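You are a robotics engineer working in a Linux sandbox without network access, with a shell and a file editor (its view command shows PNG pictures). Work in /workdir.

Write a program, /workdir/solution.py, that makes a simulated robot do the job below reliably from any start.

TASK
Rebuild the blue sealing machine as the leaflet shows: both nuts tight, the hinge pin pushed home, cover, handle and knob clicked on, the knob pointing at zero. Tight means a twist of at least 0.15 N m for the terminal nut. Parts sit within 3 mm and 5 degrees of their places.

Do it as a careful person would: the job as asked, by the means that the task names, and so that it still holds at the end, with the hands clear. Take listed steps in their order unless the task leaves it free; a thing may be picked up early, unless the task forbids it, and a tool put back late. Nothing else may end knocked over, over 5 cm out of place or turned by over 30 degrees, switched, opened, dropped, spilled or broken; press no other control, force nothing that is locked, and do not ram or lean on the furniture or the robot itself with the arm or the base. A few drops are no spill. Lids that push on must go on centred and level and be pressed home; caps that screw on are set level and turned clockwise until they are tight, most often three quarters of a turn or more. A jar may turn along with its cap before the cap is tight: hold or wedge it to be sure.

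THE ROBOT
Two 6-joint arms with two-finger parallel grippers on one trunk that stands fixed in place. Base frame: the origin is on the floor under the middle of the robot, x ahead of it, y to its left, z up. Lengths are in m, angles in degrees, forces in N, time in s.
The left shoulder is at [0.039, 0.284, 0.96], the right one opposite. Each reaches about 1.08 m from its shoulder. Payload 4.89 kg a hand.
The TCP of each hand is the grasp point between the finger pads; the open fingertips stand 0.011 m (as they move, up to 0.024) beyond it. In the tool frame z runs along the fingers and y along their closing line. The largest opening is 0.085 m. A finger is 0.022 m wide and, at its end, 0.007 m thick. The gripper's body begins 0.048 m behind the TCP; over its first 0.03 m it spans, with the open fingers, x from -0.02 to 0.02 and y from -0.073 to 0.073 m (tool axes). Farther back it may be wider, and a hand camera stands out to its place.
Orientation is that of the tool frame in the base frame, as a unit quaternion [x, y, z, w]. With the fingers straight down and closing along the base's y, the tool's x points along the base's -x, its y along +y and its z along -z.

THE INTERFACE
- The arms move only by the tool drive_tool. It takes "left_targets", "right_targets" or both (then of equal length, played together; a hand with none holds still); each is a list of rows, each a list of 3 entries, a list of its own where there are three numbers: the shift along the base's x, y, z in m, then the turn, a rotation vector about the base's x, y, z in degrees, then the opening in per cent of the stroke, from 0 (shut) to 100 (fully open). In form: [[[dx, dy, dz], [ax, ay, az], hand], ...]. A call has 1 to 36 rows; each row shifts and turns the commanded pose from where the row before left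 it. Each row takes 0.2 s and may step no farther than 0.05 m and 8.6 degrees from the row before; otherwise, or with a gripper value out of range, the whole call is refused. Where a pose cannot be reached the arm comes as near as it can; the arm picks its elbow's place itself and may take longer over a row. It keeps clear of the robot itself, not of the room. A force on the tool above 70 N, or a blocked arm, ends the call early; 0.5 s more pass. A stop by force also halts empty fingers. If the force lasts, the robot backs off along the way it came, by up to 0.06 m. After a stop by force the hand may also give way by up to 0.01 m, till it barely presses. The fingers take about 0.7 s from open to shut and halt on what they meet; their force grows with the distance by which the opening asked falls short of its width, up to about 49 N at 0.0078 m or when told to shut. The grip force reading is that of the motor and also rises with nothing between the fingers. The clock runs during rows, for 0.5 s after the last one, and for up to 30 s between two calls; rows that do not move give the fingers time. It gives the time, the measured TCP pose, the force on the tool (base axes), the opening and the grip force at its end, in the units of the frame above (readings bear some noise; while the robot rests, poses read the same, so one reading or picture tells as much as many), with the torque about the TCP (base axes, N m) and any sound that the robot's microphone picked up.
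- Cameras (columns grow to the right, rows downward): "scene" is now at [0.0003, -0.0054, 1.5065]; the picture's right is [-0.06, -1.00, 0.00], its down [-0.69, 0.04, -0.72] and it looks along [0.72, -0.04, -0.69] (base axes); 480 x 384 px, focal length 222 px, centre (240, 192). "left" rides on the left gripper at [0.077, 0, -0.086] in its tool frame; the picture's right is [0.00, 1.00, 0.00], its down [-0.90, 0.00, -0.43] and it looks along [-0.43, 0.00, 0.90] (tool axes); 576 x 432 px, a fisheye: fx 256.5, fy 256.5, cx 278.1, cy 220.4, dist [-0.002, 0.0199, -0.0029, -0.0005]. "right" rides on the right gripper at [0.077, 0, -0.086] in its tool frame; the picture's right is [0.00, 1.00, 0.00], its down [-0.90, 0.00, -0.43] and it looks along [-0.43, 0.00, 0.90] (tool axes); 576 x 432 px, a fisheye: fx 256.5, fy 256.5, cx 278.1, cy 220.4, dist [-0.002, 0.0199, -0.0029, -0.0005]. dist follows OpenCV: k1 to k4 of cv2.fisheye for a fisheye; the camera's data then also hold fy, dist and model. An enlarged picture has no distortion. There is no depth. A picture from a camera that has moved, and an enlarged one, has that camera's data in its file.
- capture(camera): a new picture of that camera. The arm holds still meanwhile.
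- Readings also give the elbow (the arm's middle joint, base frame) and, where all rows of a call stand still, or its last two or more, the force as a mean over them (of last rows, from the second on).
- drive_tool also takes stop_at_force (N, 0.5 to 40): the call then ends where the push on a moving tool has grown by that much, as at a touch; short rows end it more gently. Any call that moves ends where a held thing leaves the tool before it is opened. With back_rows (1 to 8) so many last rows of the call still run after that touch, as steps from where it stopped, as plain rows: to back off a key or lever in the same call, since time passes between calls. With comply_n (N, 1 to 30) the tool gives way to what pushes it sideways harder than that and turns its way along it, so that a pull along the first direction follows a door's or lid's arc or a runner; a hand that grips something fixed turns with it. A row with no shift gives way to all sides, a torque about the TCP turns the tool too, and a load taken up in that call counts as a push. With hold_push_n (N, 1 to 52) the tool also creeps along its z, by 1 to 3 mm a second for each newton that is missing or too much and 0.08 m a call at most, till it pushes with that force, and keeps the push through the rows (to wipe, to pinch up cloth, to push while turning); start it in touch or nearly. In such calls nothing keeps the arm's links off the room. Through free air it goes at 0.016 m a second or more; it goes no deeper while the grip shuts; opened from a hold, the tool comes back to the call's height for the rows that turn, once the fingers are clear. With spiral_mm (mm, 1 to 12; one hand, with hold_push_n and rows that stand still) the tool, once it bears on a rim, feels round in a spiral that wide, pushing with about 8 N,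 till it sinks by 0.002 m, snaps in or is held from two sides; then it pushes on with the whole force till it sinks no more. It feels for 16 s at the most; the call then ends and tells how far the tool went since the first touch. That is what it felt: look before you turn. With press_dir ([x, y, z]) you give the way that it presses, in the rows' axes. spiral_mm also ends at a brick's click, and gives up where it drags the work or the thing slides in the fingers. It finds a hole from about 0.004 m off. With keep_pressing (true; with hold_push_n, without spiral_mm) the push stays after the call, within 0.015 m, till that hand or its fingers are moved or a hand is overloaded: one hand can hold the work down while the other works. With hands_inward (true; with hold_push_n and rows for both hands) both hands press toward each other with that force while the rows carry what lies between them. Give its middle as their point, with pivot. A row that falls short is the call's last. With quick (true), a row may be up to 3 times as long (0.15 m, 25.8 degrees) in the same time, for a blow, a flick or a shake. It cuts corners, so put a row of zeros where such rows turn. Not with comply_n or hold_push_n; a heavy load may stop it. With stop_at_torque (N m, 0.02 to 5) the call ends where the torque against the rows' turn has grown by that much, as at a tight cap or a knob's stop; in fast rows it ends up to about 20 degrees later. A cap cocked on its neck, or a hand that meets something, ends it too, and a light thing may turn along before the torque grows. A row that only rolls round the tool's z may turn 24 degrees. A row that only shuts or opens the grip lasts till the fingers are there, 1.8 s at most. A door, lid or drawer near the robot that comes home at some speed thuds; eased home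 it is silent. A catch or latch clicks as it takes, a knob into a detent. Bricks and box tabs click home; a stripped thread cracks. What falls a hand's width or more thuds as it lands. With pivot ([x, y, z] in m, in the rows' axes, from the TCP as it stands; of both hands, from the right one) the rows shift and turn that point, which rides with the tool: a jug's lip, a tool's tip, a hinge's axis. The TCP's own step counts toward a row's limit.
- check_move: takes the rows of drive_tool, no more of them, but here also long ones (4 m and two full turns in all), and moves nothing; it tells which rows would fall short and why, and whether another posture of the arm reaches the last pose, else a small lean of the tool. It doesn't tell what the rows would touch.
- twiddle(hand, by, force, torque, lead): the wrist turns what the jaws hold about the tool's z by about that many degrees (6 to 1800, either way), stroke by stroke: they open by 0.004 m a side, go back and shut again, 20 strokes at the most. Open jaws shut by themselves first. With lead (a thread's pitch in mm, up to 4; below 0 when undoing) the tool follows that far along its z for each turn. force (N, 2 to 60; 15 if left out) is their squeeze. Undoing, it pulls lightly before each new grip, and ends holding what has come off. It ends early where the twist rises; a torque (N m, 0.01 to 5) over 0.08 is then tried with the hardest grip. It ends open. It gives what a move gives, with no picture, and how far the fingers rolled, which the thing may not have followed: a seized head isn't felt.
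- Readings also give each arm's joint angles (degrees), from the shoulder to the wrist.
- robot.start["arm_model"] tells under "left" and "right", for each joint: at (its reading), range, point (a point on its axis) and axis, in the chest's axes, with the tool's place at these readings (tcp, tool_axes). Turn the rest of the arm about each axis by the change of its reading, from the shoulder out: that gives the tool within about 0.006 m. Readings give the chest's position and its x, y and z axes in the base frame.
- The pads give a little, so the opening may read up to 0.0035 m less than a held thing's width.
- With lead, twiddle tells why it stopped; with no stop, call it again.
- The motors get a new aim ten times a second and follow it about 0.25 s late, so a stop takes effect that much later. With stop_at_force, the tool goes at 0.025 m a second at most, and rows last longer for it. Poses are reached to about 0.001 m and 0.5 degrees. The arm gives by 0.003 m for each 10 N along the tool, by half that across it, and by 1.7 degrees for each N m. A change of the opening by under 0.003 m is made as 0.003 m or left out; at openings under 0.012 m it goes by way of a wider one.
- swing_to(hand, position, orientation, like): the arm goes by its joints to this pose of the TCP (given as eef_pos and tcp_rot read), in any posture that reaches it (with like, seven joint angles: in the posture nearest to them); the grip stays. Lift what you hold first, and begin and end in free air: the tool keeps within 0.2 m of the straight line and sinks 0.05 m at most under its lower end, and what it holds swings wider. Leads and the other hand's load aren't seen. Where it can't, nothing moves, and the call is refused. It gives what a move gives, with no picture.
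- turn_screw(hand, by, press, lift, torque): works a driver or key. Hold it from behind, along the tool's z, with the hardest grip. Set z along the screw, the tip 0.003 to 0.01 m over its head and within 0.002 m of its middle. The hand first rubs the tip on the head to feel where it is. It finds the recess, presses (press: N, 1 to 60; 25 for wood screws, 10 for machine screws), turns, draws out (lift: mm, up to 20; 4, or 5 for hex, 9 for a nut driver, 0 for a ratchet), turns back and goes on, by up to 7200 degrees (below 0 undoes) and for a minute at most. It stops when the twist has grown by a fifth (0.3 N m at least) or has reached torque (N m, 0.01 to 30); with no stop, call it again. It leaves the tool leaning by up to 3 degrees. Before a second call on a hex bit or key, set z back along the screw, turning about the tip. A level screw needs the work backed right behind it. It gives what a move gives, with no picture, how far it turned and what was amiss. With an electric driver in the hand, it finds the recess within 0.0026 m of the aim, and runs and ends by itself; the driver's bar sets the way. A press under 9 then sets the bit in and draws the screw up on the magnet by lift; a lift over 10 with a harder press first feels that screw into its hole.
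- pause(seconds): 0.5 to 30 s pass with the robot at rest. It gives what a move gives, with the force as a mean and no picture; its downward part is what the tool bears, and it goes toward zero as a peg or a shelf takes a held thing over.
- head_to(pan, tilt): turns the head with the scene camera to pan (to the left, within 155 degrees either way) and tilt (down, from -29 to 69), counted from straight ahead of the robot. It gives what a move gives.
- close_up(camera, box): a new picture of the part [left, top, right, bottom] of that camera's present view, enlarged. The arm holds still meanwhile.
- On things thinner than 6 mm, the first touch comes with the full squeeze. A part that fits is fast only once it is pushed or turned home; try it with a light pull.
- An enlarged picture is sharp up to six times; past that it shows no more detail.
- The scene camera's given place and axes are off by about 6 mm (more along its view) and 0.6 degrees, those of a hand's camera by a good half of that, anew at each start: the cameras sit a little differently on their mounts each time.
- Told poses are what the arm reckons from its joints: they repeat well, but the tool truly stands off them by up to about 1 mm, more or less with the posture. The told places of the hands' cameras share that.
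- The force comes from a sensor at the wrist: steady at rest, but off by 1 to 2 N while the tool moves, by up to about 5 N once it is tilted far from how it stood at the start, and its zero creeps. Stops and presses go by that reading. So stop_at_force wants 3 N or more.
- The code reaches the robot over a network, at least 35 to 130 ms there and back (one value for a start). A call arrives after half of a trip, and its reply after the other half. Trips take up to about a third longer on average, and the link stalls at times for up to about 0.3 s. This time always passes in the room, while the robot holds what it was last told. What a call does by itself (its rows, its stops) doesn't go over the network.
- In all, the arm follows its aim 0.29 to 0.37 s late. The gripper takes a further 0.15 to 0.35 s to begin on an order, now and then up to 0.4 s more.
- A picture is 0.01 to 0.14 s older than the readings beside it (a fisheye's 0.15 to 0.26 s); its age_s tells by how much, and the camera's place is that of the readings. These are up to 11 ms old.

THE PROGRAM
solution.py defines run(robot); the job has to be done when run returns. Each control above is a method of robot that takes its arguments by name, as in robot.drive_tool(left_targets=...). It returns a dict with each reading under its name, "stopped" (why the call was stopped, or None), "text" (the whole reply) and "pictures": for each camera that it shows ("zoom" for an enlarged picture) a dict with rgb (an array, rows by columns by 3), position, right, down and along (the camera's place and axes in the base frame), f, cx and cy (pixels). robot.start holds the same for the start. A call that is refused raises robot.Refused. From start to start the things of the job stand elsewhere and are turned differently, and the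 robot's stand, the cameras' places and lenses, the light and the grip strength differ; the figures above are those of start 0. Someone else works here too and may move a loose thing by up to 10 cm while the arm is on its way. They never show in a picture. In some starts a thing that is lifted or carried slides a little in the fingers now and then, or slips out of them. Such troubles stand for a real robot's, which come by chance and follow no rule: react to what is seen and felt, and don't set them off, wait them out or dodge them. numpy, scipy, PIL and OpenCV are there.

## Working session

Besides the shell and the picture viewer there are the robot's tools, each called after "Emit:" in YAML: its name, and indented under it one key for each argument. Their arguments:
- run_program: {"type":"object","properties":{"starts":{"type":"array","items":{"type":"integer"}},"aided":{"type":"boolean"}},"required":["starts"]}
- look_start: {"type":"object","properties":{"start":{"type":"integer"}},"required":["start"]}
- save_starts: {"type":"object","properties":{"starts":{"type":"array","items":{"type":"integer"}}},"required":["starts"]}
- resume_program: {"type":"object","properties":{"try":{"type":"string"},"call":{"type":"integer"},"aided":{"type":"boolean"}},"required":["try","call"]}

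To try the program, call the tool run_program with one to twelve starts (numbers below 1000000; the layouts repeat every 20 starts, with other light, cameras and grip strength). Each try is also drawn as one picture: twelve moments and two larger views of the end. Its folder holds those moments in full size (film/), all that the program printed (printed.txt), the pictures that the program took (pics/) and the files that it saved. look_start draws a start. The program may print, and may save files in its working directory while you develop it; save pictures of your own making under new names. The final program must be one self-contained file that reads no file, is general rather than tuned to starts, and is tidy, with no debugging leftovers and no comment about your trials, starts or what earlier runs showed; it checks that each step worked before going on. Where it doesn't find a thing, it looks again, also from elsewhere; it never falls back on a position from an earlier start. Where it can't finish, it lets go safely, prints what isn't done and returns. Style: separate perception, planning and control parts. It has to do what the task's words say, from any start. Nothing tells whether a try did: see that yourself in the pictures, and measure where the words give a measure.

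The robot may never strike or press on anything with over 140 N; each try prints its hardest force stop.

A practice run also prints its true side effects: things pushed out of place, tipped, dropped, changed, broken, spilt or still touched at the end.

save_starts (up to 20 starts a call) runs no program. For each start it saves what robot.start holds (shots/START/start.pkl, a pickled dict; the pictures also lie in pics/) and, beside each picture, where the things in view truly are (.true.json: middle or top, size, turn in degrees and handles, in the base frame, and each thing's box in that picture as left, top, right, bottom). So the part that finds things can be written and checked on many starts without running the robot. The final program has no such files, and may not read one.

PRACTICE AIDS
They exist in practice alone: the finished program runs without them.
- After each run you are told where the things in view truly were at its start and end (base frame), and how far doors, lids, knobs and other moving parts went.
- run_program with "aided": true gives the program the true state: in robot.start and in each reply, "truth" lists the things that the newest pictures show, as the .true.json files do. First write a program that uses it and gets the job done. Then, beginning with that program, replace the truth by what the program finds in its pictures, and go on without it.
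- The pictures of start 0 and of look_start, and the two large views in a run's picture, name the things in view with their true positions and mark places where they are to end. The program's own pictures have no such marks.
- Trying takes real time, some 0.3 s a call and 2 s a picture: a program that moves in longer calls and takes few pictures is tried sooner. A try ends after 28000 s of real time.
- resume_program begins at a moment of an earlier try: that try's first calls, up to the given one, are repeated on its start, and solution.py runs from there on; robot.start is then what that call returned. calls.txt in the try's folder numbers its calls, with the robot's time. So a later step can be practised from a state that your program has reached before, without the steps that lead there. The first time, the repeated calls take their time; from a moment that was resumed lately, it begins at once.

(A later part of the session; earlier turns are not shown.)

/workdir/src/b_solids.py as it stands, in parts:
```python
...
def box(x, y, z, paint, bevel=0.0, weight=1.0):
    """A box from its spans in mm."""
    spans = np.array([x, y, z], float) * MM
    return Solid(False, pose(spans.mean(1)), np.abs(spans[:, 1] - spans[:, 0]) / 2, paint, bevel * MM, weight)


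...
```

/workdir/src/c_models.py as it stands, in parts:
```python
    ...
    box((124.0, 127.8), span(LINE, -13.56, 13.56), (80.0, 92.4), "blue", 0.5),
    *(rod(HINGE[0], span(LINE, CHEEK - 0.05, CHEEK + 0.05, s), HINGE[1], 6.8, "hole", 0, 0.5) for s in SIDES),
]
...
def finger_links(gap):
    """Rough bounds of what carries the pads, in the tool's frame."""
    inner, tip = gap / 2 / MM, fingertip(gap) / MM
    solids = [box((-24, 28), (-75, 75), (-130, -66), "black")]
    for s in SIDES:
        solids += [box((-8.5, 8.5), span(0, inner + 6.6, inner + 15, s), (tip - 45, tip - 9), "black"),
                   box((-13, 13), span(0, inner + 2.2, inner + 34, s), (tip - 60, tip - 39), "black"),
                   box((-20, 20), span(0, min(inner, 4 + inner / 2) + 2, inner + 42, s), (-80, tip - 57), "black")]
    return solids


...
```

```bash
cd /workdir && cat src/h_control.py dev/log.py
```

```text
# ======================================================================
# Control: the robot's readings, its plain moves, and moves by feel
# ======================================================================

GIVE = 0.25 * MM


class Setback(Exception):
    """A step did not work out."""


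class Rig:
    """The robot with its latest readings."""

    def __init__(self, robot):
        self.robot = robot
        self.reading = robot.start
        self.openings = dict.fromkeys(HANDS, 100.0)
        self.zeros = dict.fromkeys(HANDS, np.zeros(3))
        self.snapped = False

    def call(self, control, **arguments):
        try:
            reply = getattr(self.robot, control)(**arguments)
        except self.robot.Refused as refusal:
            raise Setback(f"{control} was refused ({refusal})") from refusal
        self.reading = {**self.reading, **reply}
        self.snapped |= "snap" in str(reply.get("heard"))
        return reply

    def tool(self, hand):
        return pose(self.reading[hand + "_eef_pos"], Rotation.from_quat(self.reading[hand + "_tcp_rot"]).as_matrix())

    def gap(self, hand):
        return self.reading[hand + "_finger_gap"]

    def force(self, hand):
        return np.array(self.reading[hand + "_force"]) - self.zeros[hand]

    def twist(self, hand, point):
        """The torque on the tool about the upright through a point."""
        return self.reading[hand + "_torque"][2] + np.cross(self.tool(hand)[:3, 3] - point, self.force(hand))[2]

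    def rest(self, seconds=0.5):
        self.call("pause", seconds=seconds)

    def tare(self, hand):
        """Take the force that the resting tool feels now as none, and forget what was heard."""
        self.rest()
        self.zeros[hand] = np.array(self.reading[hand + "_mean force"])
        self.snapped = False

    def play(self, hand, path, **options):
        """Go through the poses, a row each. Tells why the robot stopped early, if it did."""
        rows, last = [], self.tool(hand)
        for at in path:
            roll = Rotation.from_matrix(at[:3, :3] @ last[:3, :3].T).as_rotvec(degrees=True)
            rows.append([(at[:3, 3] - last[:3, 3]).tolist(), roll.tolist(), self.openings[hand]])
            last = at
        for first in range(0, len(rows), 36):
            stopped = self.call("drive_tool", **{hand + "_targets": rows[first:first + 36]}, **options)["stopped"]
            if stopped:
                return stopped
        return None

    def follow(self, hand, path, **options):
        """Go through poses in free air."""
        stopped = self.play(hand, path, **options)
        if stopped:
            raise Setback(f"the {hand} arm was stopped ({stopped})")

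    def line(self, hand, goal, **options):
        self.follow(hand, straight(self.tool(hand), goal, 30 * MM), **options)

    def touch(self, hand, goal, force=5):
        """Go slowly toward a pose, and tell whether something was met on the way."""
        return bool(self.play(hand, straight(self.tool(hand), goal, 30 * MM), stop_at_force=force))

    def ask_gap(self, hand, gap):
        """Set the opening that the next moves will carry."""
        self.openings[hand] = float(np.clip(100 * gap / FULL_GAP, 0, 100))

    def set_gap(self, hand, gap):
        self.ask_gap(hand, gap)
        self.play(hand, [self.tool(hand)] * 3)

    def holds(self, hold):
        """Whether the shut fingers have a thing of the right width between them."""
        return self.openings[hold.hand] == 0 and -4 * MM < self.gap(hold.hand) - hold.width < 2.5 * MM

    def align(self, hand, goal, way, probes, within=0.25 * MM):
        """Come to rest at a pose, so that the probes (tool frame) are in line along the way.

        The joints stick, so each try swings out a little and comes back.
        """
        self.line(hand, goal)
        for attempt in range(10):
            here = self.tool(hand)
            miss = apply(here, probes) - apply(goal, probes)
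            if np.linalg.norm(np.cross(miss, way), axis=1).max() < within * (1 + attempt / 8):
                break
            aim = between(here, goal, 0.6)
            aside = turn(way, 137 * attempt)[:3, :3] @ unit(np.cross(way, X + Y + Z))
            out = moved(aim @ turn(Z, 1.5 * (-1) ** attempt), (2.5 * aside - 4 * way) * MM)
            self.follow(hand, [out, moved(aim, -3 * MM * way), aim])

    def press(self, hand, way, force, travel):
        """Push along a way in small steps, yielding to the sides, up to the force, the travel or a snap."""
        start = self.tool(hand)[:3, 3]
        for _ in range(60):
            felt = self.force(hand)
            push, left = -felt @ way, travel - (self.tool(hand)[:3, 3] - start) @ way
            if self.snapped or push > force or left < 0.4 * MM:
                break
            aside = felt + push * way
            aside *= np.clip(1 - 1.0 / max(np.linalg.norm(aside), 1e-6), 0, 1)
            step = min(np.clip(2 * GIVE * (force - push), MM, 2 * MM), left) * way + np.clip(0.8 * GIVE * aside, -MM, MM)
            self.follow(hand, [moved(self.tool(hand), step)])

    def ease(self, hand):
        """Give way until the tool bears next to nothing, so that it will not lurch when it lets go."""
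        for _ in range(5):
            felt = self.force(hand)
            if np.linalg.norm(felt) < 3:
                break
            self.play(hand, [moved(self.tool(hand), GIVE * felt * np.array([0.5, 0.5, 1.0]))])


class Arms:
    """Moves along planned ways, and takes and leaves things. One hand works while the other is parked."""

    def __init__(self, rig, planner):
        self.rig, self.planner = rig, planner

    def park(self, *hands):
        for hand in hands:
            distance, angle = apart(self.rig.tool(hand), PARKED[hand])
            if distance > 10 * MM or angle > 5:
                self.move(hand, PARKED[hand])

    def travel(self, hand, goal, gap=None, load=(), but=None):
        self.park(other(hand))
        self.move(hand, goal, gap, load, but)

    def move(self, hand, goal, gap=None, load=(), but=None):
        rig = self.rig
        path = self.planner.route(hand, rig.tool(hand), goal, max(rig.gap(hand), gap or 0), load, but)
        if path is None:
            raise Setback(f"the {hand} arm has no free way")
        if gap is not None:
            rig.ask_gap(hand, gap)
        rig.follow(hand, path)
        if apart(rig.tool(hand), goal)[0] > MM:
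            rig.line(hand, goal)
        if apart(rig.tool(hand), goal)[0] > 5 * MM:
            raise Setback(f"the {hand} arm fell short")

    def lift(self, hand, height=LIFT):
        tool = self.rig.tool(hand)
        self.rig.line(hand, self.planner.raised(hand, tool, tool[2, 3] + height))

    def reach_down(self, hand, tool):
        if self.rig.touch(hand, tool):
            raise Setback("the fingers met something on the way down")

    def shut_on(self, hold):
        self.rig.set_gap(hold.hand, 0)
        if not self.rig.holds(hold):
            raise Setback("the fingers did not get hold of it")

    def let_go(self, hold):
        self.rig.ease(hold.hand)
        self.rig.set_gap(hold.hand, min(hold.width + SPARE_GAP / 2, FULL_GAP))
        self.lift(hold.hand)

    def set_down(self, hand, tool):
        """Lower what the hand holds until it stands."""
        self.rig.line(hand, moved(tool, 12 * MM * Z))
        self.rig.tare(hand)
        if not self.rig.touch(hand, moved(tool, 4 * MM * Z), 4):
            self.rig.press(hand, -Z, 2.5, 10 * MM)




# ---- development logging
import inspect as _i, pickle as _p, time as _t, os as _os, json as _j
np.set_printoptions(suppress=True,precision=1,linewidth=220)
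_U=np.r_[[1000]*3,[57.3]*3]; _S=dict(n=0,calls=0,rig=None,truth=[],fitter=None,t0=_t.time(),quiet=0)
_f=open('log.txt','w')
def _log(*a): print('%4d %4.0f'%(_S['calls'],_S['rig'].reading['time']),*a,file=_f,flush=True)
_v=lambda v,p=1:' '.join('%.*f'%(p,x) for x in v)
_call=Rig.call
def _c(self,control,**k):
    _S['rig']=self; r=_call(self,control,**k); _S['calls']+=1
    if r.get('truth'): _S['truth']=r['truth']
    if r.get('stopped') or r.get('heard'): _log('   !',control,'stopped:',r.get('stopped'),'heard:',r.get('heard'))
    return r
Rig.call=_c
_locate=locate
def locate(sights,guess,belief,*a,**k):
    fit=_locate(sights,guess,belief,*a,**k); who=_i.stack()[1].function
    if who in('<genexpr>','seek'): return fit
    _S['n']+=1; name='f%03d_%s'%(_S['n'],who)
    _log('  ',name,'d',_v(step_of(inverse(guess)@fit.at)*_U),'sup %.2f n %d'%(fit.support,fit.count))
    ims=[]
    for view,solids in sights:
        im=view.rgb.copy()
        try: e,px,n=seen_outline(view,solids,fit.at,6)
        except Exception: continue
        for p,w in zip(px,e.weights):
            if np.abs(p).max()<5000: cv2.circle(im,tuple(np.round(p*16).astype(int)),12,(255,0,0) if w>=.5 else (255,255,0),-1,cv2.LINE_AA,4)
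        ims.append(np.pad(im,((0,max(576-im.shape[0],0)),(0,0),(0,0)))[:576])
    cv2.imwrite(name+'.jpg',np.hstack(ims)[...,::-1])
    sl=[(dict(v.__dict__,rgb=cv2.imencode('.png',v.rgb)[1],_tones={},blinds=[s.__dict__ for s in v.blinds]),[s.__dict__ for s in so]) for v,so in sights]
    _p.dump((sl,guess,belief,a,k,fit.__dict__),open(name+'.pkl','wb'))
    return fit
def _wrap(cls,name,before=None,after=None):
    f=getattr(cls,name)
    def g(self,*a,**k):
        if before: before(self,*a,**k)
        r=f(self,*a,**k)
        if after: after(self,r,*a,**k)
        return r
    setattr(cls,name,g)
_play=Rig.play
def _pl(self,hand,path,**k):
    r=_play(self,hand,path,**k); who=_i.stack()[2].function; F=_S['fitter']
    if who in ('press','tighten') or _i.stack()[3].function=='~' or _i.stack()[1].function=='ease':
        e=''
        if F and F.held is not None and F.plan.stage is None:
            e=_v(step_of(inverse(F.planner.poised(F.part,0))@F.held_pose()@inverse(F.plan.alike))*_U)
        _log('     ',e,'F',_v(self.force(hand),0),'M',_v(self.reading[hand+'_torque'],2),'gap %.1f'%(self.gap(hand)*1000))
    return r
Rig.play=_pl
def _state(F):
    _S['fitter']=F; _log('=====',F.part.name,'real %.0f cpu %.0f'%(_t.time()-_S['t0'],_t.process_time()))
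    e=F.scout.eyes
    _p.dump(dict(calls=_S['calls'],world=F.world.__dict__,cor=e.corrections,mounts=e.mounts,lenses={k:dict(v.__dict__,_tones={}) for k,v in e.lenses.items()},op=F.rig.openings,start={k:v for k,v in _S['start'].items() if k!='pictures'}),open('state_%s.pkl'%F.part.name.replace(' ','_'),'wb'))
_wrap(Fitter,'install',_state)
def _plan(P,r,part,*a):
    if r: H=r.hold; _log(' plan',H.hand,'lean %.0f yaw %.0f at'%(np.degrees(np.arcsin(H.tool[:3,2]@H.anchor[:3,0])),heading(H.anchor)),_v(H.anchor[:3,3]*1000,0),'cost %.1f'%H.cost,'src',_v(r.source[:3,3],3),'%.0f'%heading(r.source),'STAGE' if r.stage is not None else '')
_wrap(Planner,'transfer',None,_plan)
_wrap(World,'find',None,lambda W,r,part,c:_log(' find',part.name,(_v(W.loose[part.name][:3,3],3)+' %.0f'%heading(W.loose[part.name])) if r else 'NONE'))
_wrap(Arms,'shut_on',None,lambda A,r,H:_i.stack()[2].function=='stroke' or _log('  shut gap %.1f force %.0f'%(A.rig.gap(H.hand)*1000,A.rig.reading[H.hand+'_grasp_force'])))
_wrap(Rig,'align',None,lambda R,r,h,g,way,pr,**k:_log('  aligned',_v((apply(R.tool(h),pr)-apply(g,pr)).ravel()*1000,2)))
def _un(F): _S['gf']=F.rig.reading[F.hold.hand+'_grasp_force']
_wrap(NutFitter,'unhand',_un,lambda F,r:_log('   ',_i.stack()[2].function,F.sweep,'grip %.0f twist %.2f F'%(_S['gf'],r[3]),_v(r[:3],0),'off',_v(F.offsets[:,:2].ravel()*1000)))
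_wrap(Setback,'__init__',lambda s,*a:_log('SETBACK',*a))
_wrap(Rig,'set_gap',None,lambda R,r,h,g:_i.stack()[2].function=='secure' and _log('   gap asked %.1f is %.1f grip %.0f F'%(g*1000,R.gap(h)*1000,R.reading[h+'_grasp_force']),_v(R.force(h),0)))
_run=run
def run(robot):
    _S['start']=robot.start
    if not _os.path.exists('/workdir/resume.txt'): _run(robot)
    else:
        st=_p.load(open(open('/workdir/resume.txt').read().strip(),'rb')); _S['calls']=st['calls']; _S['start']=st['start']
        rig=Rig(robot); rig.openings=st['op']; rig.rest(); world=World(**st['world']); eyes=Eyes.__new__(Eyes)
        eyes.rig,eyes.corrections,eyes.mounts,eyes.lenses=rig,st['cor'],st['mounts'],{}
        for k,d in st['lenses'].items(): eyes.lenses[k]=View.__new__(View); eyes.lenses[k].__dict__.update(d)
        arms=Arms(rig,Planner(st['start'],world)); scout=Scout(arms,Gauge(eyes,world))
        try:
            for n in PARTS:
                if n not in world.fitted: FITTERS.get(n,Fitter)(scout,PARTS[n]).install()
        except Setback as s: print('gave up',s)
        arms.park(*HANDS)
    _log('END real %.0f cpu %.0f'%(_t.time()-_S['t0'],_t.process_time()))
```

```bash
cd /workdir && cat src/i_task.py
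```

```text
# ======================================================================
# The job: finding things
# ======================================================================

class Scout:
    """Finds the machine, the leaflet and the loose parts."""

    def __init__(self, arms, gauge):
        self.arms, self.gauge = arms, gauge
        self.rig, self.planner, self.eyes, self.world = arms.rig, arms.planner, gauge.eyes, gauge.world

    def survey(self):
        self.arms.park(*HANDS)
        for hand in HANDS:
            self.calibrate(hand)
        self.find_machine()
        self.from_head(sorted(PARTS.values(), key=lambda part: -np.ptp(corners_of(part.solids))))

    def calibrate(self, hand):
        for gaps, yaw in (((FULL_GAP, 55 * MM), 0), ((70 * MM, 40 * MM), 60), ((FULL_GAP, 62 * MM), -60)):
            self.arms.move(hand, PARKED[hand] @ turn(Z, yaw))
            shots = []
            for gap in gaps:
                self.rig.set_gap(hand, gap)
                self.rig.rest()
                shots.append(self.eyes.finger_sight(hand))
            if self.eyes.calibrate(hand, shots):
                return
        raise Setback(f"the {hand} camera does not make out its fingers")

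    def find_machine(self):
        """Find the body with the head, then look at it with a hand, and set the head's camera right by that."""
        world, (pan, tilt) = self.world, self.rig.reading["head pan, tilt"]
        for height, aside in itertools.product(TABLE_HEIGHTS, (0, 25, -25)):
            if aside or self.rig.reading["head pan, tilt"] != [pan, tilt]:
                self.rig.call("head_to", pan=pan + aside, tilt=tilt)
            wide = self.eyes.wide("scene")
            ahead = wide.eye + wide.camera[:3, 2] * (height - wide.eye[2]) / wide.camera[2, 2]
            guess = Chart([wide], ahead, 0.5, 7 * MM).seek(BODY, 360, least=0.6)
            if guess is None:
                continue
            close = self.eyes.close("scene", apply(guess, grid((-0.19, 0.19), (-0.2, 0.2), [0.03])))
            fit = fit_body([close], guess)
            if fit.support > 0.65:
                break
        else:
            raise Setback("the machine's body is not in sight")
        world.body = level(fit.at)
        world.leaflet = find_leaflet([wide, close], world.body)
        seen = world.body
        self.inspect_body()
        self.eyes.correct("scene", close, seen, level(world.body))
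        world.leaflet = level(world.body) @ inverse(seen) @ world.leaflet
        world.trodden += list(apply(world.body, corners_of(BODY[:1])))

    def inspect_body(self):
        world = self.world
        for heights in ((0.15, 0.18), (0.21, 0.25)):
            outlook = self.planner.overlook(apply(world.body, DECK * MM * Z), heights)
            if outlook is not None:
                self.arms.travel(*outlook, FULL_GAP)
                views = self.gauge.views(outlook[0])
                fit = fit_body(views, level(world.body), world.assembly(), yaws=(0,))
                if fit.support > 0.6:
                    world.body = fit.at
                    return
        raise Setback("the hands' cameras do not make out the machine's body")

    def refind_machine(self):
        """Find the body anew after it has been moved."""
        world = self.world
        self.arms.park(*HANDS)
        close = self.eyes.close("scene", apply(world.body, grid((-0.27, 0.27), (-0.2, 0.2), [0.03])))
        solids = world.assembly()
        guess = Chart([close], world.body[:3, 3], 0.3, 5 * MM).seek(solids, 360, least=0.6)
        if guess is not None:
            world.body = level(fit_body([close], guess, solids).at)
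        self.inspect_body()

    def chart(self, views, centre, radius):
        return Chart([view.behind(view.blinds + self.world.standing()) for view in views],
                     np.r_[centre[:2], self.world.table], radius)

    def from_head(self, parts):
        """Seek parts all round the machine with the head's camera. Tells whether all were found."""
        world = self.world
        self.arms.park(*HANDS)
        chart = self.chart(self.eyes.tiles(world.body[:3, 3], 0.55), world.body[:3, 3], 0.6)
        found = [world.find(part, chart) for part in parts]
        world.clutter = chart.clutter(world.lying())
        return all(found)

    def seek(self, part, views=(), near=None):
        """Find a part that is not where it was: in the pictures at hand, from the head, then from place to place."""
        world = self.world
        world.loose.pop(part.name, None)
        if (views and world.find(part, self.chart(views, near, 0.17))) or self.from_head([part]):
            return
        ring = [apply(world.body @ turn(Z, yaw), 0.27 * X) for yaw in range(0, 360, 40)]
        for point in ([] if near is None else [near]) + ring:
            outlook = self.planner.overlook(np.r_[point[:2], world.table], (0.16, 0.2, 0.25))
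            if outlook is not None:
                self.arms.travel(*outlook, FULL_GAP)
                if world.find(part, self.chart(self.gauge.views(outlook[0]), point, 0.22)):
                    return
        raise Setback("it is nowhere in sight")


# ======================================================================
# The job: putting the parts in
# ======================================================================

TABLE_HEIGHTS = (0.73, 0.80, 0.66)
ATTEMPTS = 7
SNUG, TIGHT = 0.06, 0.19
OFFSETS = [(0, 0), (0, 0)] + [(radius, angle) for radius in (0.7, 1.4) for angle in (0, 180, 90, 270)]


class Fitter:
    """Puts one part into the machine, and makes it fast."""

    def __init__(self, scout, part):
        self.scout, self.part = scout, part
        self.arms, self.gauge, self.rig = scout.arms, scout.gauge, scout.rig
        self.planner, self.world = scout.planner, scout.world
        self.plan = self.hold = self.held = None
        self.shunned = []

    def install(self):
        for attempts_left in reversed(range(ATTEMPTS)):
            try:
                while self.part.name not in self.world.fitted:
                    self.approach()
                    self.take()
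                    if self.plan.stage is None:
                        self.insert()
                    else:
                        self.put_down(self.plan.stage @ self.plan.alike)
                return self.secure()
            except Setback as setback:
                print(f"{self.part.name}: {setback}")
                self.recover()
                if not attempts_left:
                    raise

    def recover(self):
        """Come clear with empty hands, and put back a part that is still held."""
        if self.hold is None:
            return
        if self.held is not None and self.rig.holds(self.hold):
            self.shunned.append(self.hold)
            self.put_down(self.plan.source)
        else:
            if self.held is not None:
                self.world.loose.pop(self.part.name, None)
            self.rig.set_gap(self.hold.hand, self.hold.open_gap)
            self.arms.lift(self.hold.hand)
        self.hold = self.held = None

    # ---- taking

    def approach(self):
        """Bring a hand over the loose part, until what it sees agrees with where it is about to grip."""
        part, world = self.part, self.world
        if part.name not in world.loose:
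            self.scout.seek(part)
        for _ in range(5):
            plan = self.planner.transfer(part, self.shunned)
            if plan is None:
                del world.loose[part.name]
                raise Setback("no hand can take it where it lies")
            hand = plan.hold.hand
            self.arms.travel(hand, moved(plan.source @ plan.hold.pick, LIFT * Z), plan.hold.open_gap)
            for looks in range(4):
                before, views = world.loose[part.name], self.gauge.views(hand)
                if not self.gauge.loose(views, part):
                    self.scout.seek(part, views, before[:3, 3])
                    break
                distance, angle = apart(before, world.loose[part.name])
                plan.source = world.loose[part.name] @ inverse(before) @ plan.source
                if distance > 10 * MM or angle > 10:
                    break
                if looks and distance < 1.5 * MM and angle < 4:
                    self.plan, self.hold = plan, plan.hold
                    return
                self.rig.line(hand, moved(plan.source @ plan.hold.pick, 0.65 * LIFT * Z))
        raise Setback("it is not made out from close by")

    def take(self):
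        hold, source = self.hold, self.plan.source
        self.arms.reach_down(hold.hand, source @ hold.pick)
        self.arms.shut_on(hold)
        self.held = inverse(hold.tool)
        self.arms.lift(hold.hand)

    def carry(self, at):
        """Take the held part to a pose."""
        self.arms.travel(self.hold.hand, at @ inverse(self.held), None, placed(self.part.solids, self.held), self.part.name)
        if not self.rig.holds(self.hold):
            raise Setback("it has left the fingers")

    def put_down(self, at):
        hand = self.hold.hand
        self.carry(moved(at, LIFT * Z))
        self.measure_held(self.gauge.views(hand))
        self.arms.set_down(hand, at @ inverse(self.held))
        self.world.loose[self.part.name] = level(self.rig.tool(hand) @ self.held)
        self.release()

    def release(self):
        self.held = None
        self.arms.let_go(self.hold)

    # ---- inserting

    def measure_held(self, views):
        tool = self.rig.tool(self.hold.hand)
        at = self.gauge.held(views, self.part, self.hold, tool @ self.held)
        if at is not None:
            self.held = inverse(tool) @ at
        return at is not None

    def held_pose(self):
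        return self.rig.tool(self.hold.hand) @ self.held

    def goal(self, back, aside=(0, 0, 0)):
        """The tool's pose for the held part to be so far before its way's end."""
        return moved(self.planner.poised(self.part, back), aside) @ self.plan.alike @ inverse(self.held)

    def remaining(self):
        """How far the held part still has to go along its way."""
        end, probes = self.planner.poised(self.part, 0) @ self.plan.alike, np.array(self.part.probes) * MM
        return (apply(end, probes) - apply(self.held_pose(), probes)).mean(0) @ self.planner.way(self.part)

    def sight(self):
        """Measure the held part and what takes it in the same pictures."""
        part, world = self.part, self.world
        views = self.gauge.views(self.hold.hand, apply(self.held_pose(), np.array(part.probes) * MM))
        if not self.rig.holds(self.hold):
            raise Setback("it has left the fingers")
        if not self.measure_held(views):
            raise Setback("it is not made out between the fingers")
        load = placed(part.solids, self.held_pose())
        if not self.gauge.machine(views, load):
            raise Setback("the machine is not made out under the hand")
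        if part.carrier:
            carrier = self.gauge.fitted(views, PARTS[part.carrier], world.body @ world.fitted[part.carrier], load,
                                        (1, 2, 1), (0.3, 0.3, 1))
            if carrier is not None:
                world.fitted[part.carrier] = inverse(world.body) @ carrier

    def insert(self):
        part, hand, depth = self.part, self.hold.hand, self.part.depth * MM
        self.carry(self.planner.poised(part, depth + HOVER) @ self.plan.alike)
        for radius, angle in OFFSETS:
            for _ in range(3):
                self.sight()
                distance, twist = apart(self.rig.tool(hand), self.goal(depth + HOVER))
                if distance < 4 * MM and twist < 4:
                    break
                self.rig.line(hand, self.goal(depth + HOVER))
            way = self.planner.way(part)
            aside = turn(way, angle)[:3, :3] @ unit(np.cross(way, self.world.body[:3, 0] + 0.5 * Z * (1 - abs(way[2]))))
            self.rig.align(hand, self.goal(depth + 3 * MM, radius * MM * aside), way,
                           apply(self.held, np.array(part.probes) * MM))
            self.rig.tare(hand)
            if self.push_in(way):
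                return self.leave()
            self.rig.ease(hand)
            self.rig.line(hand, moved(self.rig.tool(hand), -(depth + HOVER - self.remaining()) * way))
        raise Setback("it does not go in")

    def push_in(self, way):
        """Feel the part into its seat. Tells whether it got there."""
        part, hand = self.part, self.hold.hand
        self.rig.press(hand, way, 5, self.remaining() + 3 * MM)
        if self.remaining() > (part.depth - 2) * MM and not self.rig.snapped:
            return False
        if part.clicks or self.remaining() > part.slack * MM:
            self.rig.press(hand, way, 26 if part.clicks else 9, self.remaining() + 3 * MM)
        return self.rig.snapped or self.remaining() < part.slack * MM

    def leave(self):
        part, world = self.part, self.world
        if self.rig.snapped:
            world.clicked.add(part.name)
        world.fitted[part.name] = inverse(world.body) @ world.seat(part)
        del world.loose[part.name]
        self.release()

    # ---- making fast

    def secure(self):
        part = self.part
        if part.clicks and part.name not in self.world.clicked:
            self.press_home()
        self.inspect()

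    def stand_over(self, hold):
        """Bring a hand over the fitted part, and measure the machine from there."""
        self.hold = hold
        if hold is None:
            raise Setback("no hand can get at it in the machine")
        self.arms.travel(hold.hand, moved(self.world.seat(self.part) @ hold.tool, LIFT * Z), hold.open_gap)
        return self.look_at_seat()

    def look_at_seat(self):
        seat, part = self.world.seat(self.part), self.part
        views = self.gauge.views(self.hold.hand, [seat[:3, 3]], np.abs(corners_of(part.solids)).max() + 20 * MM)
        if not self.gauge.machine(views):
            self.scout.refind_machine()
            raise Setback("the machine was not made out under the hand")
        return views

    def inspect(self, views=None, expected=None):
        """Check that the part sits in its place, and tell how it is off. If not, it counts as loose again."""
        part, world = self.part, self.world
        views = views or self.look_at_seat()
        expected = world.seat(part) @ (pose() if expected is None else expected)
        at = self.gauge.fitted(views, part, expected)
        error = None if at is None else inverse(expected) @ at
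        if part.name in world.clicked or (at is not None and self.sits(error)):
            return error
        del world.fitted[part.name]
        if at is not None:
            world.loose[part.name] = at
        raise Setback("it does not sit in its place")

    def sits(self, error):
        probes = np.array(self.part.probes) * MM
        off = apply(error, probes) - probes
        return np.linalg.norm(off[:, :2], axis=1).max() < 3 * MM and off[:, 2].max() < 3 * MM

    def press_home(self):
        """Press with the shut fingertips until it clicks."""
        part, rig = self.part, self.rig
        top = corners_of(part.solids)[:, 2].max() / MM
        hold = self.planner.hold_on_seat(part, Grip(0, top + 1, ALL_ROUND[::3]))
        self.stand_over(hold)
        rig.set_gap(hold.hand, 0)
        rig.line(hold.hand, moved(self.world.seat(part) @ hold.tool, 10 * MM * Z))
        rig.tare(hold.hand)
        rig.press(hold.hand, -Z, 52, 15 * MM)
        if rig.snapped:
            self.world.clicked.add(part.name)
        rig.ease(hold.hand)
        rig.ask_gap(hold.hand, 0)
        self.arms.lift(hold.hand)
        rig.set_gap(hold.hand, 40 * MM)

    def swing(self, first, last, stride=8):
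        """The tool's poses as it turns clockwise about the seat's axis from one angle to another."""
        seat, count = self.world.seat(self.part), int(abs(last - first) / stride) + 1
        return [seat @ turn(Z, -angle) @ self.hold.tool for angle in np.linspace(first, last, count + 1)]


class KnobFitter(Fitter):
    def secure(self):
        if self.part.name not in self.world.clicked:
            self.press_home()
        for _ in range(4):
            views = self.look_at_seat()
            error = self.inspect(views)
            seat = self.world.seat(self.part)
            knob = self.gauge.by_mark(views[-1], seat if error is None else seat @ error)
            off = wrap(heading(knob) - heading(seat))
            if abs(off) < 2.5:
                return
            self.turn_by(off)
        raise Setback("it does not point at zero")

    def turn_by(self, angle):
        hold, sweep = self.planner.stroke(self.part) or (None, 0)
        self.stand_over(hold)
        first, angle = 0 if angle > 0 else sweep, np.clip(angle, -sweep, sweep)
        path = self.swing(first, first + angle, 4)
        self.rig.line(hold.hand, moved(path[0], LIFT * Z))
        self.arms.reach_down(hold.hand, path[0])
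        self.rig.tare(hold.hand)
        self.arms.shut_on(hold)
        self.rig.follow(hold.hand, path)
        self.arms.let_go(hold)


class NutFitter(Fitter):
    def secure(self):
        """Run the nut down with a light grip, which slips before it can do harm, then tighten it by the torque."""
        rig = self.rig
        hold, self.sweep = self.planner.stroke(self.part) or (None, 0)
        self.stand_over(hold)
        self.offsets = np.zeros((2, 3))
        rig.line(hold.hand, moved(self.arc(0, 0)[0], 20 * MM * Z))
        self.arms.reach_down(hold.hand, self.arc(0, 0)[0])
        for _ in range(int((FREE_TURNS + 4) * 360 / self.sweep)):
            if self.run_down() > SNUG and self.tighten() > TIGHT:
                self.arms.lift(hold.hand)
                self.inspect()
                return
        raise Setback("it does not get tight")

    def arc(self, first, last, stride=8, lead=0.0):
        """A swing that allows for where the stud's axis is felt to be at both ends of the sweep."""
        path = self.swing(first, last, stride)
        return [moved(tool, (1 - share) * self.offsets[0] + share * (self.offsets[1] - lead * Z))
                for tool, share in zip(path, np.linspace(first, last, len(path)) / self.sweep)]

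    def loads(self):
        hand = self.hold.hand
        return np.r_[self.rig.force(hand), self.rig.twist(hand, self.world.seat(self.part)[:3, 3])]

    def unhand(self):
        """Open the fingers. Tells the force and the twist that they bore."""
        before = self.loads()
        self.rig.set_gap(self.hold.hand, self.hold.width + SPARE_GAP / 2)
        return before - self.loads()

    def run_down(self):
        """One stroke and back. Tells the twist at its end."""
        rig, hand, idle = self.rig, self.hold.hand, self.loads()
        rig.set_gap(hand, self.hold.width - 2 * MM)
        first = self.loads() - idle
        rig.follow(hand, self.arc(0, self.sweep, lead=(PITCH * self.sweep / 360 + 0.3) * MM)[1:])
        last = self.unhand()
        self.offsets += 0.3 * GIVE * np.array([first[:3], last[:3]]) * (X + Y)
        rig.follow(hand, self.arc(self.sweep, 0, 16)[1:], quick=True)
        return last[3]

    def tighten(self):
        """Turn by small steps with the full grip, until the twist is well over what is needed. Tells that twist."""
        rig, hand, idle = self.rig, self.hold.hand, self.loads()
        self.arms.shut_on(self.hold)
        for angle in range(5, self.sweep + 1, 5):
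            rig.follow(hand, self.arc(angle - 5, angle)[1:])
            if (self.loads() - idle)[3] > TIGHT + 0.05:
                break
        twist = self.unhand()[3]
        rig.follow(hand, self.arc(angle, 0)[1:])
        return twist


class ArmFitter(Fitter):
    def push_in(self, way):
        """Slide the raised arm's end between the cheeks, then lay the arm down."""
        part, hand, rig = self.part, self.hold.hand, self.rig
        rig.press(hand, way, 5, self.remaining())
        if self.remaining() > part.slack * MM:
            return False
        seated = self.world.seat(part) @ inverse(self.held)
        if not rig.touch(hand, moved(seated, 2 * MM * Z), 4):
            rig.line(hand, moved(seated, 1.5 * MM * Z))
            rig.press(hand, -Z, 2.5, 4 * MM)
        return True

    def sits(self, error):
        off = np.abs(apply(error, np.array(self.part.probes[0]) * MM) / MM - self.part.probes[0])
        return off[0] < 1.5 and off[2] < 3.5


class PinFitter(Fitter):
    def push_in(self, way):
        """Push the pin in leg by leg, as long as the body stands firm."""
        hand, rig = self.hold.hand, self.rig
        for _ in range(8):
            before = self.remaining()
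            if before < 2 * MM:
                break
            rig.press(hand, way, 24, min(before, 12 * MM))
            self.gauge.machine(self.gauge.views(hand), placed(self.part.solids, self.held_pose()))
            if before - self.remaining() < min(before, 12 * MM) / 2:
                break
        self.proud = max(self.remaining(), 0)
        return self.proud < 22 * MM

    def secure(self):
        """Pinch the pin's head against the far cheek. The gap that remains tells whether it is home."""
        rig, home = self.rig, 57.5 * MM
        far = (2 * CHEEK - 13.7) * MM
        gap = home + self.proud + 6 * MM
        hold = self.planner.hold_on_seat(self.part, Grip((gap - SPARE_GAP) / MM + 4, 3.8, (0, 180), ((0, (far - gap / 2 + 3 * MM) / MM),)))
        self.stand_over(hold)
        hand = hold.hand
        tool = self.world.seat(self.part) @ hold.tool
        way = self.planner.way(self.part)
        self.arms.reach_down(hand, tool)
        rig.tare(hand)
        for asked in np.arange(gap, home - 10 * MM, -3.2 * MM):
            rig.set_gap(hand, asked)
            rig.ease(hand)
        reached = rig.gap(hand)
        rig.set_gap(hand, reached + 10 * MM)
        self.arms.lift(hand)
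        if reached > home + 0.5 * MM:
            raise Setback("it is not home")


FITTERS = {"knob": KnobFitter, "first nut": NutFitter, "second nut": NutFitter, "arm": ArmFitter, "pin": PinFitter}


def run(robot):
    rig, world = Rig(robot), World()
    arms = Arms(rig, Planner(robot.start, world))
    scout, to_do = Scout(arms, Gauge(Eyes(rig), world)), list(PARTS)
    try:
        scout.survey()
        while to_do:
            FITTERS.get(to_do[0], Fitter)(scout, PARTS[to_do[0]]).install()
            to_do.pop(0)
    except Setback as setback:
        print(f"Gave up, because {setback}. Not done: {', '.join(to_do)}.")
    try:
        arms.park(*HANDS)
    except Setback as setback:
        print(f"The hands are not parked, because {setback}.")
```

```bash
cd /workdir && ls runs | tail -5; ls runs/027_start0 | head -80; grep -v '^ *[0-9]* *[0-9]*       ' runs/027_start0/log.txt | tail -70; cat runs/027_start0/printed.txt
```

```text
023_start0
024_start0
025_start0
026_start0
027_start0
calls.txt
f001_loose.jpg
f001_loose.pkl
f002_loose.jpg
f002_loose.pkl
f003_held.jpg
f003_held.pkl
f004_machine.jpg
f004_machine.pkl
f005_machine.jpg
f005_machine.pkl
f006_machine.jpg
f006_machine.pkl
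f007_machine.jpg
f007_machine.pkl
f008_fitted.jpg
f008_fitted.pkl
f009_loose.jpg
f009_loose.pkl
f010_loose.jpg
f010_loose.pkl
f011_held.jpg
f011_held.pkl
f012_machine.jpg
f012_machine.pkl
f013_machine.jpg
f013_machine.pkl
f014_machine.jpg
f014_machine.pkl
f015_machine.jpg
f015_machine.pkl
f016_fitted.jpg
f016_fitted.pkl
f017_loose.jpg
f017_loose.pkl
f018_loose.jpg
f018_loose.pkl
f019_held.jpg
f019_held.pkl
f020_machine.jpg
f020_machine.pkl
f021_machine.jpg
f021_machine.pkl
f022_fitted.jpg
f022_fitted.pkl
f023_loose.jpg
f023_loose.pkl
f024_loose.jpg
f024_loose.pkl
f025_held.jpg
f025_held.pkl
f026_machine.jpg
f026_machine.pkl
f027_machine.jpg
f027_machine.pkl
f028_fitted.jpg
f028_fitted.pkl
f029_loose.jpg
f029_loose.pkl
f030_loose.jpg
f030_loose.pkl
f031_held.jpg
f031_held.pkl
f032_machine.jpg
f032_machine.pkl
f033_machine.jpg
f033_machine.pkl
f034_held.jpg
f034_held.pkl
f035_loose.jpg
f035_loose.pkl
f036_loose.jpg
f036_loose.pkl
f037_loose.jpg
f037_loose.pkl
f038_loose.jpg
f038_loose.pkl
f039_loose.jpg
f039_loose.pkl
f040_loose.jpg
 452  732     run_down 120 grip 5 twist 0.03 F -3 -1 -0 off 0.0 0.0 1.1 0.2
 456  742     run_down 120 grip 5 twist 0.03 F 1 -0 0 off 0.1 0.1 0.9 0.2
 460  752     run_down 120 grip 4 twist 0.01 F 0 -0 0 off 0.0 0.0 1.0 0.1
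 464  762     run_down 120 grip 5 twist 0.01 F 1 -0 -2 off 0.1 0.1 1.0 0.1
 468  772     run_down 120 grip 5 twist 0.02 F 0 -0 -2 off 0.1 0.1 1.0 0.1
 472  782     run_down 120 grip 6 twist 0.02 F 0 0 0 off 0.0 0.1 1.0 0.1
 476  791     run_down 120 grip 5 twist 0.03 F 1 1 -3 off 0.2 0.3 1.0 0.1
 480  801     run_down 120 grip 4 twist 0.02 F 0 0 -0 off 0.1 0.2 1.1 0.1
 484  811     run_down 120 grip 6 twist 0.04 F 0 0 0 off 0.2 0.4 1.1 0.1
 488  820     run_down 120 grip 5 twist 0.07 F 0 -1 -4 off 0.1 0.3 1.1 0.1
 490  824   shut gap 22.4 force 48
 497  832     tighten 120 grip 49 twist 0.25 F -1 -4 1 off 0.1 0.2 1.2 0.1
 502  836    f015_machine d 0.2 0.1 -0.1 -0.1 0.1 -0.0 sup 0.68 n 449
 502  836    f016_fitted d 0.0 -0.2 0.1 -0.0 -0.3 0.0 sup 0.71 n 142
 502  836 ===== cover real 909 cpu 15
 502  836  plan left lean 0 yaw 0 at 0 0 9 cost 0.0 src 0.714 0.278 0.728 65 
 507  850    f017_loose d 2.0 -0.3 1.3 -0.0 -0.1 -0.1 sup 0.89 n 77
 510  852    f018_loose d -0.1 -0.2 0.0 -0.0 -0.0 -0.1 sup 0.91 n 81
 512  856   shut gap 26.9 force 49
 519  863    f019_held d -0.1 0.3 0.4 0.1 -0.2 0.0 sup 0.79 n 318
 519  863    f020_machine d -1.9 1.1 1.2 0.0 0.1 0.0 sup 0.67 n 165
 521  868   aligned -0.14 -0.05 0.29 0.08 -0.03 -0.06
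 536  882    ! drive_tool stopped: None heard: snap
 546  890    f021_machine d -0.5 -0.1 0.3 0.0 0.1 -0.0 sup 0.75 n 184
 546  890    f022_fitted d 0.3 0.0 -0.3 0.2 0.1 0.1 sup 0.92 n 130
 546  890 ===== arm real 972 cpu 20
 546  890  plan right lean 0 yaw 180 at 15 0 24 cost 0.0 src 0.699 -0.306 0.726 -88 
 552  904    f023_loose d -1.9 0.1 1.8 0.0 -0.0 -0.2 sup 0.93 n 142
 555  906    f024_loose d 1.1 -0.3 0.6 0.0 0.1 0.0 sup 0.89 n 149
 557  910   shut gap 25.8 force 49
 562  918    f025_held d -0.5 0.1 -1.7 0.0 0.6 0.2 sup 0.75 n 238
 562  918    f026_machine d 2.0 -0.6 -1.8 0.1 0.0 -0.1 sup 0.79 n 118
 563  920   aligned 0.10 0.15 -0.19
 590  944    f027_machine d 0.3 0.2 -0.2 0.0 0.0 -0.0 sup 0.72 n 116
 590  944    f028_fitted d 0.4 -0.0 -3.3 0.1 -0.5 -0.1 sup 0.79 n 238
 590  944 ===== pin real 1031 cpu 27
 590  944  plan right lean 0 yaw 90 at 0 -26 -2 cost 0.0 src 0.777 -0.260 0.752 -110 
 594  954    f029_loose d 0.3 0.8 0.7 0.0 -0.1 -0.4 sup 0.83 n 150
 597  957    f030_loose d 0.1 -0.7 0.6 0.0 -0.1 -0.3 sup 0.81 n 155
 599  961   shut gap 15.6 force 49
 605  966    f031_held d 0.2 0.1 0.4 -0.0 0.4 0.1 sup 0.87 n 270
 605  966    f032_machine d -0.9 0.7 0.1 -0.1 -0.0 -0.0 sup 0.46 n 188
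 605  966    f033_machine d -0.0 -3.7 1.6 0.1 -0.1 -2.0 sup 0.42 n 179
 605  966 SETBACK the machine is not made out under the hand
 608  974    f034_held d 1.1 0.1 -0.9 -0.0 -0.6 -0.1 sup 0.87 n 50
 619  986  plan right lean 0 yaw 90 at 0 -30 -2 cost 0.1 src 0.777 -0.259 0.754 -110 
 622  990    f035_loose d 1.0 -0.5 -0.2 0.0 0.0 -0.0 sup 0.66 n 150
 625  992    f036_loose d 0.3 -1.2 0.0 0.0 0.0 0.3 sup 0.66 n 150
 627  996 SETBACK the fingers did not get hold of it
 629  999  plan right lean 0 yaw 90 at 0 -30 -2 cost 0.1 src 0.776 -0.261 0.754 -110 
 632 1002    f037_loose d -0.4 0.1 0.0 -0.0 -0.0 -0.3 sup 0.68 n 150
 635 1005    f038_loose d 0.1 -0.9 -0.2 -0.0 -0.0 0.3 sup 0.66 n 150
 637 1009 SETBACK the fingers did not get hold of it
 639 1012  plan right lean 0 yaw 90 at 0 -30 -2 cost 0.1 src 0.777 -0.261 0.753 -109 
 642 1015    f039_loose d -0.2 -0.8 -0.1 -0.0 0.0 -0.6 sup 0.70 n 150
 645 1017    f040_loose d -0.3 -0.5 0.1 -0.0 -0.0 -0.2 sup 0.66 n 150
 647 1021 SETBACK the fingers did not get hold of it
 649 1024  plan right lean 0 yaw 90 at 0 -30 -2 cost 0.1 src 0.777 -0.260 0.754 -110 
 652 1027    f041_loose d 0.2 -1.2 -0.2 0.0 0.0 0.5 sup 0.68 n 149
 655 1030    f042_loose d -0.5 -0.6 -0.2 0.0 -0.0 -0.3 sup 0.68 n 150
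 657 1034 SETBACK the fingers did not get hold of it
 659 1037  plan right lean 0 yaw 90 at 0 -30 -2 cost 0.1 src 0.777 -0.260 0.753 -109 
 662 1040    f043_loose d 0.4 -0.2 -0.2 0.0 0.0 -0.5 sup 0.69 n 150
 665 1042    f044_loose d -0.4 -1.2 0.4 0.0 0.0 -0.8 sup 0.67 n 150
 667 1046 SETBACK the fingers did not get hold of it
 669 1049  plan right lean 0 yaw 90 at 0 -30 -2 cost 0.1 src 0.777 -0.260 0.754 -110 
 672 1052    f045_loose d 0.2 -0.3 -0.3 -0.0 -0.0 0.1 sup 0.64 n 150
 675 1055    f046_loose d -0.8 -0.9 0.2 0.0 0.0 -0.7 sup 0.67 n 150
 677 1059 SETBACK the fingers did not get hold of it
 681 1067 END real 1138 cpu 39
first nut: the left arm was stopped (stopped in row 9 (left hand): the held thing left the tool; the commanded pose is now the measured one)
second nut: the right arm was stopped (stopped in row 16 (right hand): the held thing left the tool; the commanded pose is now the measured one)
pin: the machine is not made out under the hand
pin: the fingers did not get hold of it
pin: the fingers did not get hold of it
pin: the fingers did not get hold of it
pin: the fingers did not get hold of it
pin: the fingers did not get hold of it
pin: the fingers did not get hold of it
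gave up the fingers did not get hold of it
```

```bash
cd /workdir && cat dev/common.py dev/t16.py; sed -n 585,600p runs/027_start0/calls.txt | cut -c1-200; nproc; free -g
```

```text
import pickle,sys,glob,json,time,os
for f in sorted(glob.glob('/workdir/src/*.py')): exec(compile(open(f).read(),f,'exec'))
np.set_printoptions(suppress=True,precision=3,linewidth=200)
def overlay(view,solids,at,sc=1,im=None,col=(255,0,0)):
    if im is None: im=cv2.resize(view.rgb,None,fx=sc,fy=sc,interpolation=cv2.INTER_CUBIC)
    e,px,n=seen_outline(view,solids,at,5)
    for p,w in zip(px,e.weights):
        if np.abs(p).max()<5000: cv2.circle(im,tuple(np.round(((p+.5)*sc-.5)*16).astype(int)),12,col if w>=.5 else (255,255,0),-1,cv2.LINE_AA,4)
    return im
def show(ims,cols,name='/tmp/m.png',sc=1):
    H=max(i.shape[0] for i in ims);W=max(i.shape[1] for i in ims)
    M=np.zeros(((len(ims)+cols-1)//cols*H,cols*W,3),np.uint8)
    for k,i in enumerate(ims): M[k//cols*H:k//cols*H+i.shape[0],k%cols*W:k%cols*W+i.shape[1]]=i
    if sc!=1: M=cv2.resize(M,None,fx=sc,fy=sc,interpolation=cv2.INTER_AREA)
    cv2.imwrite(name,M[...,::-1])
def loadpic(f):
    p=json.load(open(f[:-4]+'.json')); p['rgb']=cv2.imread(f)[...,::-1].copy(); return p
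def tip_of(gap): return 0.011+np.sqrt(0.0575**2-(0.037-(0.0853-gap)/2)**2)-0.044
def rough_blinds(gap):
    g=gap*500; t=tip_of(gap)*1000; out=[box((-30,30),(-45,45),(-120,-48),'black')]
    for s in (-1,1):
        out+=[box((-12,12),sorted((s*(g-1),s*(g+9))),(t-40,t+1),'black'),box((-14,14),sorted((s*(g+3),s*(g+18))),(t-50,t-14),'black'),box((-20,20),sorted((s*(g-3),s*(g+32))),(-70,t-38),'black')]
    return out
def logtool(l): return pose(l['pos'],Rotation.from_quat(l['quat']).as_matrix())
def bundle(groups,model,P,B,mount,free,reaches,mount_sig=(5,.6),view_sig=(.3,.03),B_sig=(20,3),psig=3,blinds=rough_blinds,verbose=True):
    """groups: list of lists of log entries sharing a pose. P dict of params (mm); mount: hand->4x4 camera-frame correction"""
    P=dict(P); P0=dict(P); names=list(free); nP=len(names); G=len(groups)
    dv=[np.eye(4) for g in groups]; mount=dict(mount); B0=B.copy(); m0=dict(mount)
    views=[[View(l['pic'],None,placed(blinds(l['gap']),logtool(l))) for l in g] for g in groups]
    for reach in reaches:
        S=model(P); Sd=[model({**P,n:P[n]+.01}) for n in names]
        N=nP+6+12+6*G; H=np.zeros((N,N)); r=np.zeros(N); st=[]
        for gi,g in enumerate(groups):
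            h=g[0]['hand']; hi=HANDS.index(h)
            for v in views[gi]:
                v.camera=v.told@mount[h]@dv[gi]
                m=match_edges(v,S,B,reach)
                if len(m.points)<5: continue
                e=m.errors(B); J=np.zeros((len(e),N)); JB=m.slopes(B); J[:,nP:nP+6]=JB
                cam=v.camera.copy()
                for k in range(6):
                    v.camera=cam@nudge(np.eye(6)[k]*1e-5); d=(m.errors(B)-e)/1e-5
                    J[:,nP+6+6*hi+k]=d; J[:,nP+18+6*gi+k]=d
                v.camera=cam; pts=m.points.copy()
                for k in range(nP):
                    q=pts.copy()
                    for o in np.unique(m.owners):
                        a,b=S[o],Sd[k][o]; w=m.owners==o
                        q[w]=apply(b.at,apply(inverse(a.at),pts[w])/a.half*b.half)
                    m.points=q; J[:,k]=(m.errors(B)-e)/.01
                m.points=pts
                sc=max(.6*reach/v.pixel_size(B[:3,3]),1.2)
                w=m.weights*np.maximum(1-(e/1.6/sc)**2,0)**2
                st.append((w.sum(),m.worth.sum(),(w*e*e).sum())); w=w/(4*sc*sc)
                H+=J.T@(J*w[:,None]); r-=J.T@(e*w)
        def prior(i,info,cur):
            n=len(cur); H[i:i+n,i:i+n]+=info; r[i:i+n]-=info@cur
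        if nP: prior(0,np.eye(nP)/psig**2,np.array([P[n]-P0[n] for n in names]))
        prior(nP,spread(*B_sig),step_of(inverse(B0)@B))
        for hi,h in enumerate(HANDS): prior(nP+6+6*hi,spread(*mount_sig),step_of(inverse(m0[h])@mount[h]))
        for gi in range(G): prior(nP+18+6*gi,spread(*view_sig),step_of(dv[gi]))
        x=np.linalg.solve(H,r)
        for k,n in enumerate(names): P[n]+=x[k]
        B=B@nudge(x[nP:nP+6])
        for hi,h in enumerate(HANDS): mount[h]=mount[h]@nudge(x[nP+6+6*hi:][:6])
        for gi in range(G): dv[gi]=dv[gi]@nudge(x[nP+18+6*gi:][:6])
    st=np.sum(st,0); sd=np.sqrt(np.diag(np.linalg.inv(H)))
    if verbose:
        print('support %.2f rms %.2f px'%(st[0]/st[1],np.sqrt(st[2]/st[0])))
        print(' '.join('%s=%.2f(%.2f)'%(n,P[n],sd[k]) for k,n in enumerate(names)))
    return P,B,mount,dv,views
U=np.r_[[1000]*3,[57.3]*3]
def loadfit(f):
    sl,guess,belief,a,k,fit=pickle.load(open(f,'rb')); sights=[]
    for d,so in sl:
        v=View.__new__(View); v.__dict__.update(d); v.rgb=cv2.imdecode(d['rgb'],1); v.blinds=[Solid(**s) for s in d['blinds']]; sights.append((v,[Solid(**s) for s in so]))
    return sights,guess,belief,a,k,Fit(**fit)
def tool_gap(v):
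    a,b=v.blinds[:2]; gap=np.linalg.norm(a.at[:3,3]-b.at[:3,3])-7.8*MM
    return pose((a.at[:3,3]+b.at[:3,3])/2,a.at[:3,:3])@shift(z=-(fingertip(gap)-18.85*MM)),gap
def rays_of(v):
    px=np.stack(np.meshgrid(np.arange(v.size[0]),np.arange(v.size[1])),-1).reshape(-1,2); q=(px+.5-v.centre)/v.focal
    if v.lens is None: return unit(np.c_[q,np.ones(len(q))])@v.camera[:3,:3].T
    A=np.linspace(0,1.7,500); B=A*(1+sum(k*A**(2*n+2) for n,k in enumerate(v.lens))); a=np.interp(np.linalg.norm(q,axis=1),B,A)
    return np.c_[unit(q)*np.sin(a)[:,None],np.cos(a)]@v.camera[:3,:3].T
exec(open('/workdir/dev/common.py').read())
ims=[]
for f in ['026_start0/f021_held','027_start0/f034_held','027_start0/f001_loose','026_start0/f006_fit_body']:
    v=loadfit('/workdir/runs/'+f+'.pkl')[0][0][0]; T,gap=tool_gap(v); print(gap)
    m=(cast(placed(gripper_blinds(gap),T),v.eye,rays_of(v))[1]>=0).reshape(v.rgb.shape[:2]).astype(np.uint8)
    im=cv2.resize((255*(v.rgb/255.)**.55).astype(np.uint8),None,fx=2,fy=2,interpolation=cv2.INTER_CUBIC)
    cv2.drawContours(im,cv2.findContours(cv2.resize(m,None,fx=2,fy=2),cv2.RETR_LIST,cv2.CHAIN_APPROX_NONE)[0],-1,(255,0,0),1)
    ims.append(im[460:,100:1000])
show(ims,2)
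585 940.5 s drive_tool
586 942.2 s drive_tool
587 943.4 s drive_tool
588 944.4 s pause
589 944.5 s capture
590 944.6 s close_up
591 952.3 s drive_tool
592 953.2 s drive_tool
593 954.3 s pause
594 954.4 s capture
595 955.7 s drive_tool
596 956.8 s pause
597 956.9 s capture
598 959.0 s drive_tool
599 960.9 s drive_tool
600 962.0 s drive_tool
2
               total        used        free      shared  buff/cache   available
Mem:               3           0           3           0           0           3
Swap:              0           0           0
```

```bash
cd /workdir && python3 - <<'E'
import re
s=open('src/c_models.py').read()
s=s.replace('''solids = [box((-24, 28), (-75, 75), (-130, -66), "black")]''','''solids = [box((-24, 28), (-75, 75), (-130, -66), "black"), box((-24, 28), (-36, 36), (-70, -57), "black")]''')
s=s.replace('HINGE[1], 6.8, "hole", 0, 0.5)','HINGE[1], 6.8, "hole")')
open('src/c_models.py','w').write(s)
E
python3 dev/t16.py
```

```text
0.004799999999999936
0.015600000000000001
0.039100000000000024
0.0853
```

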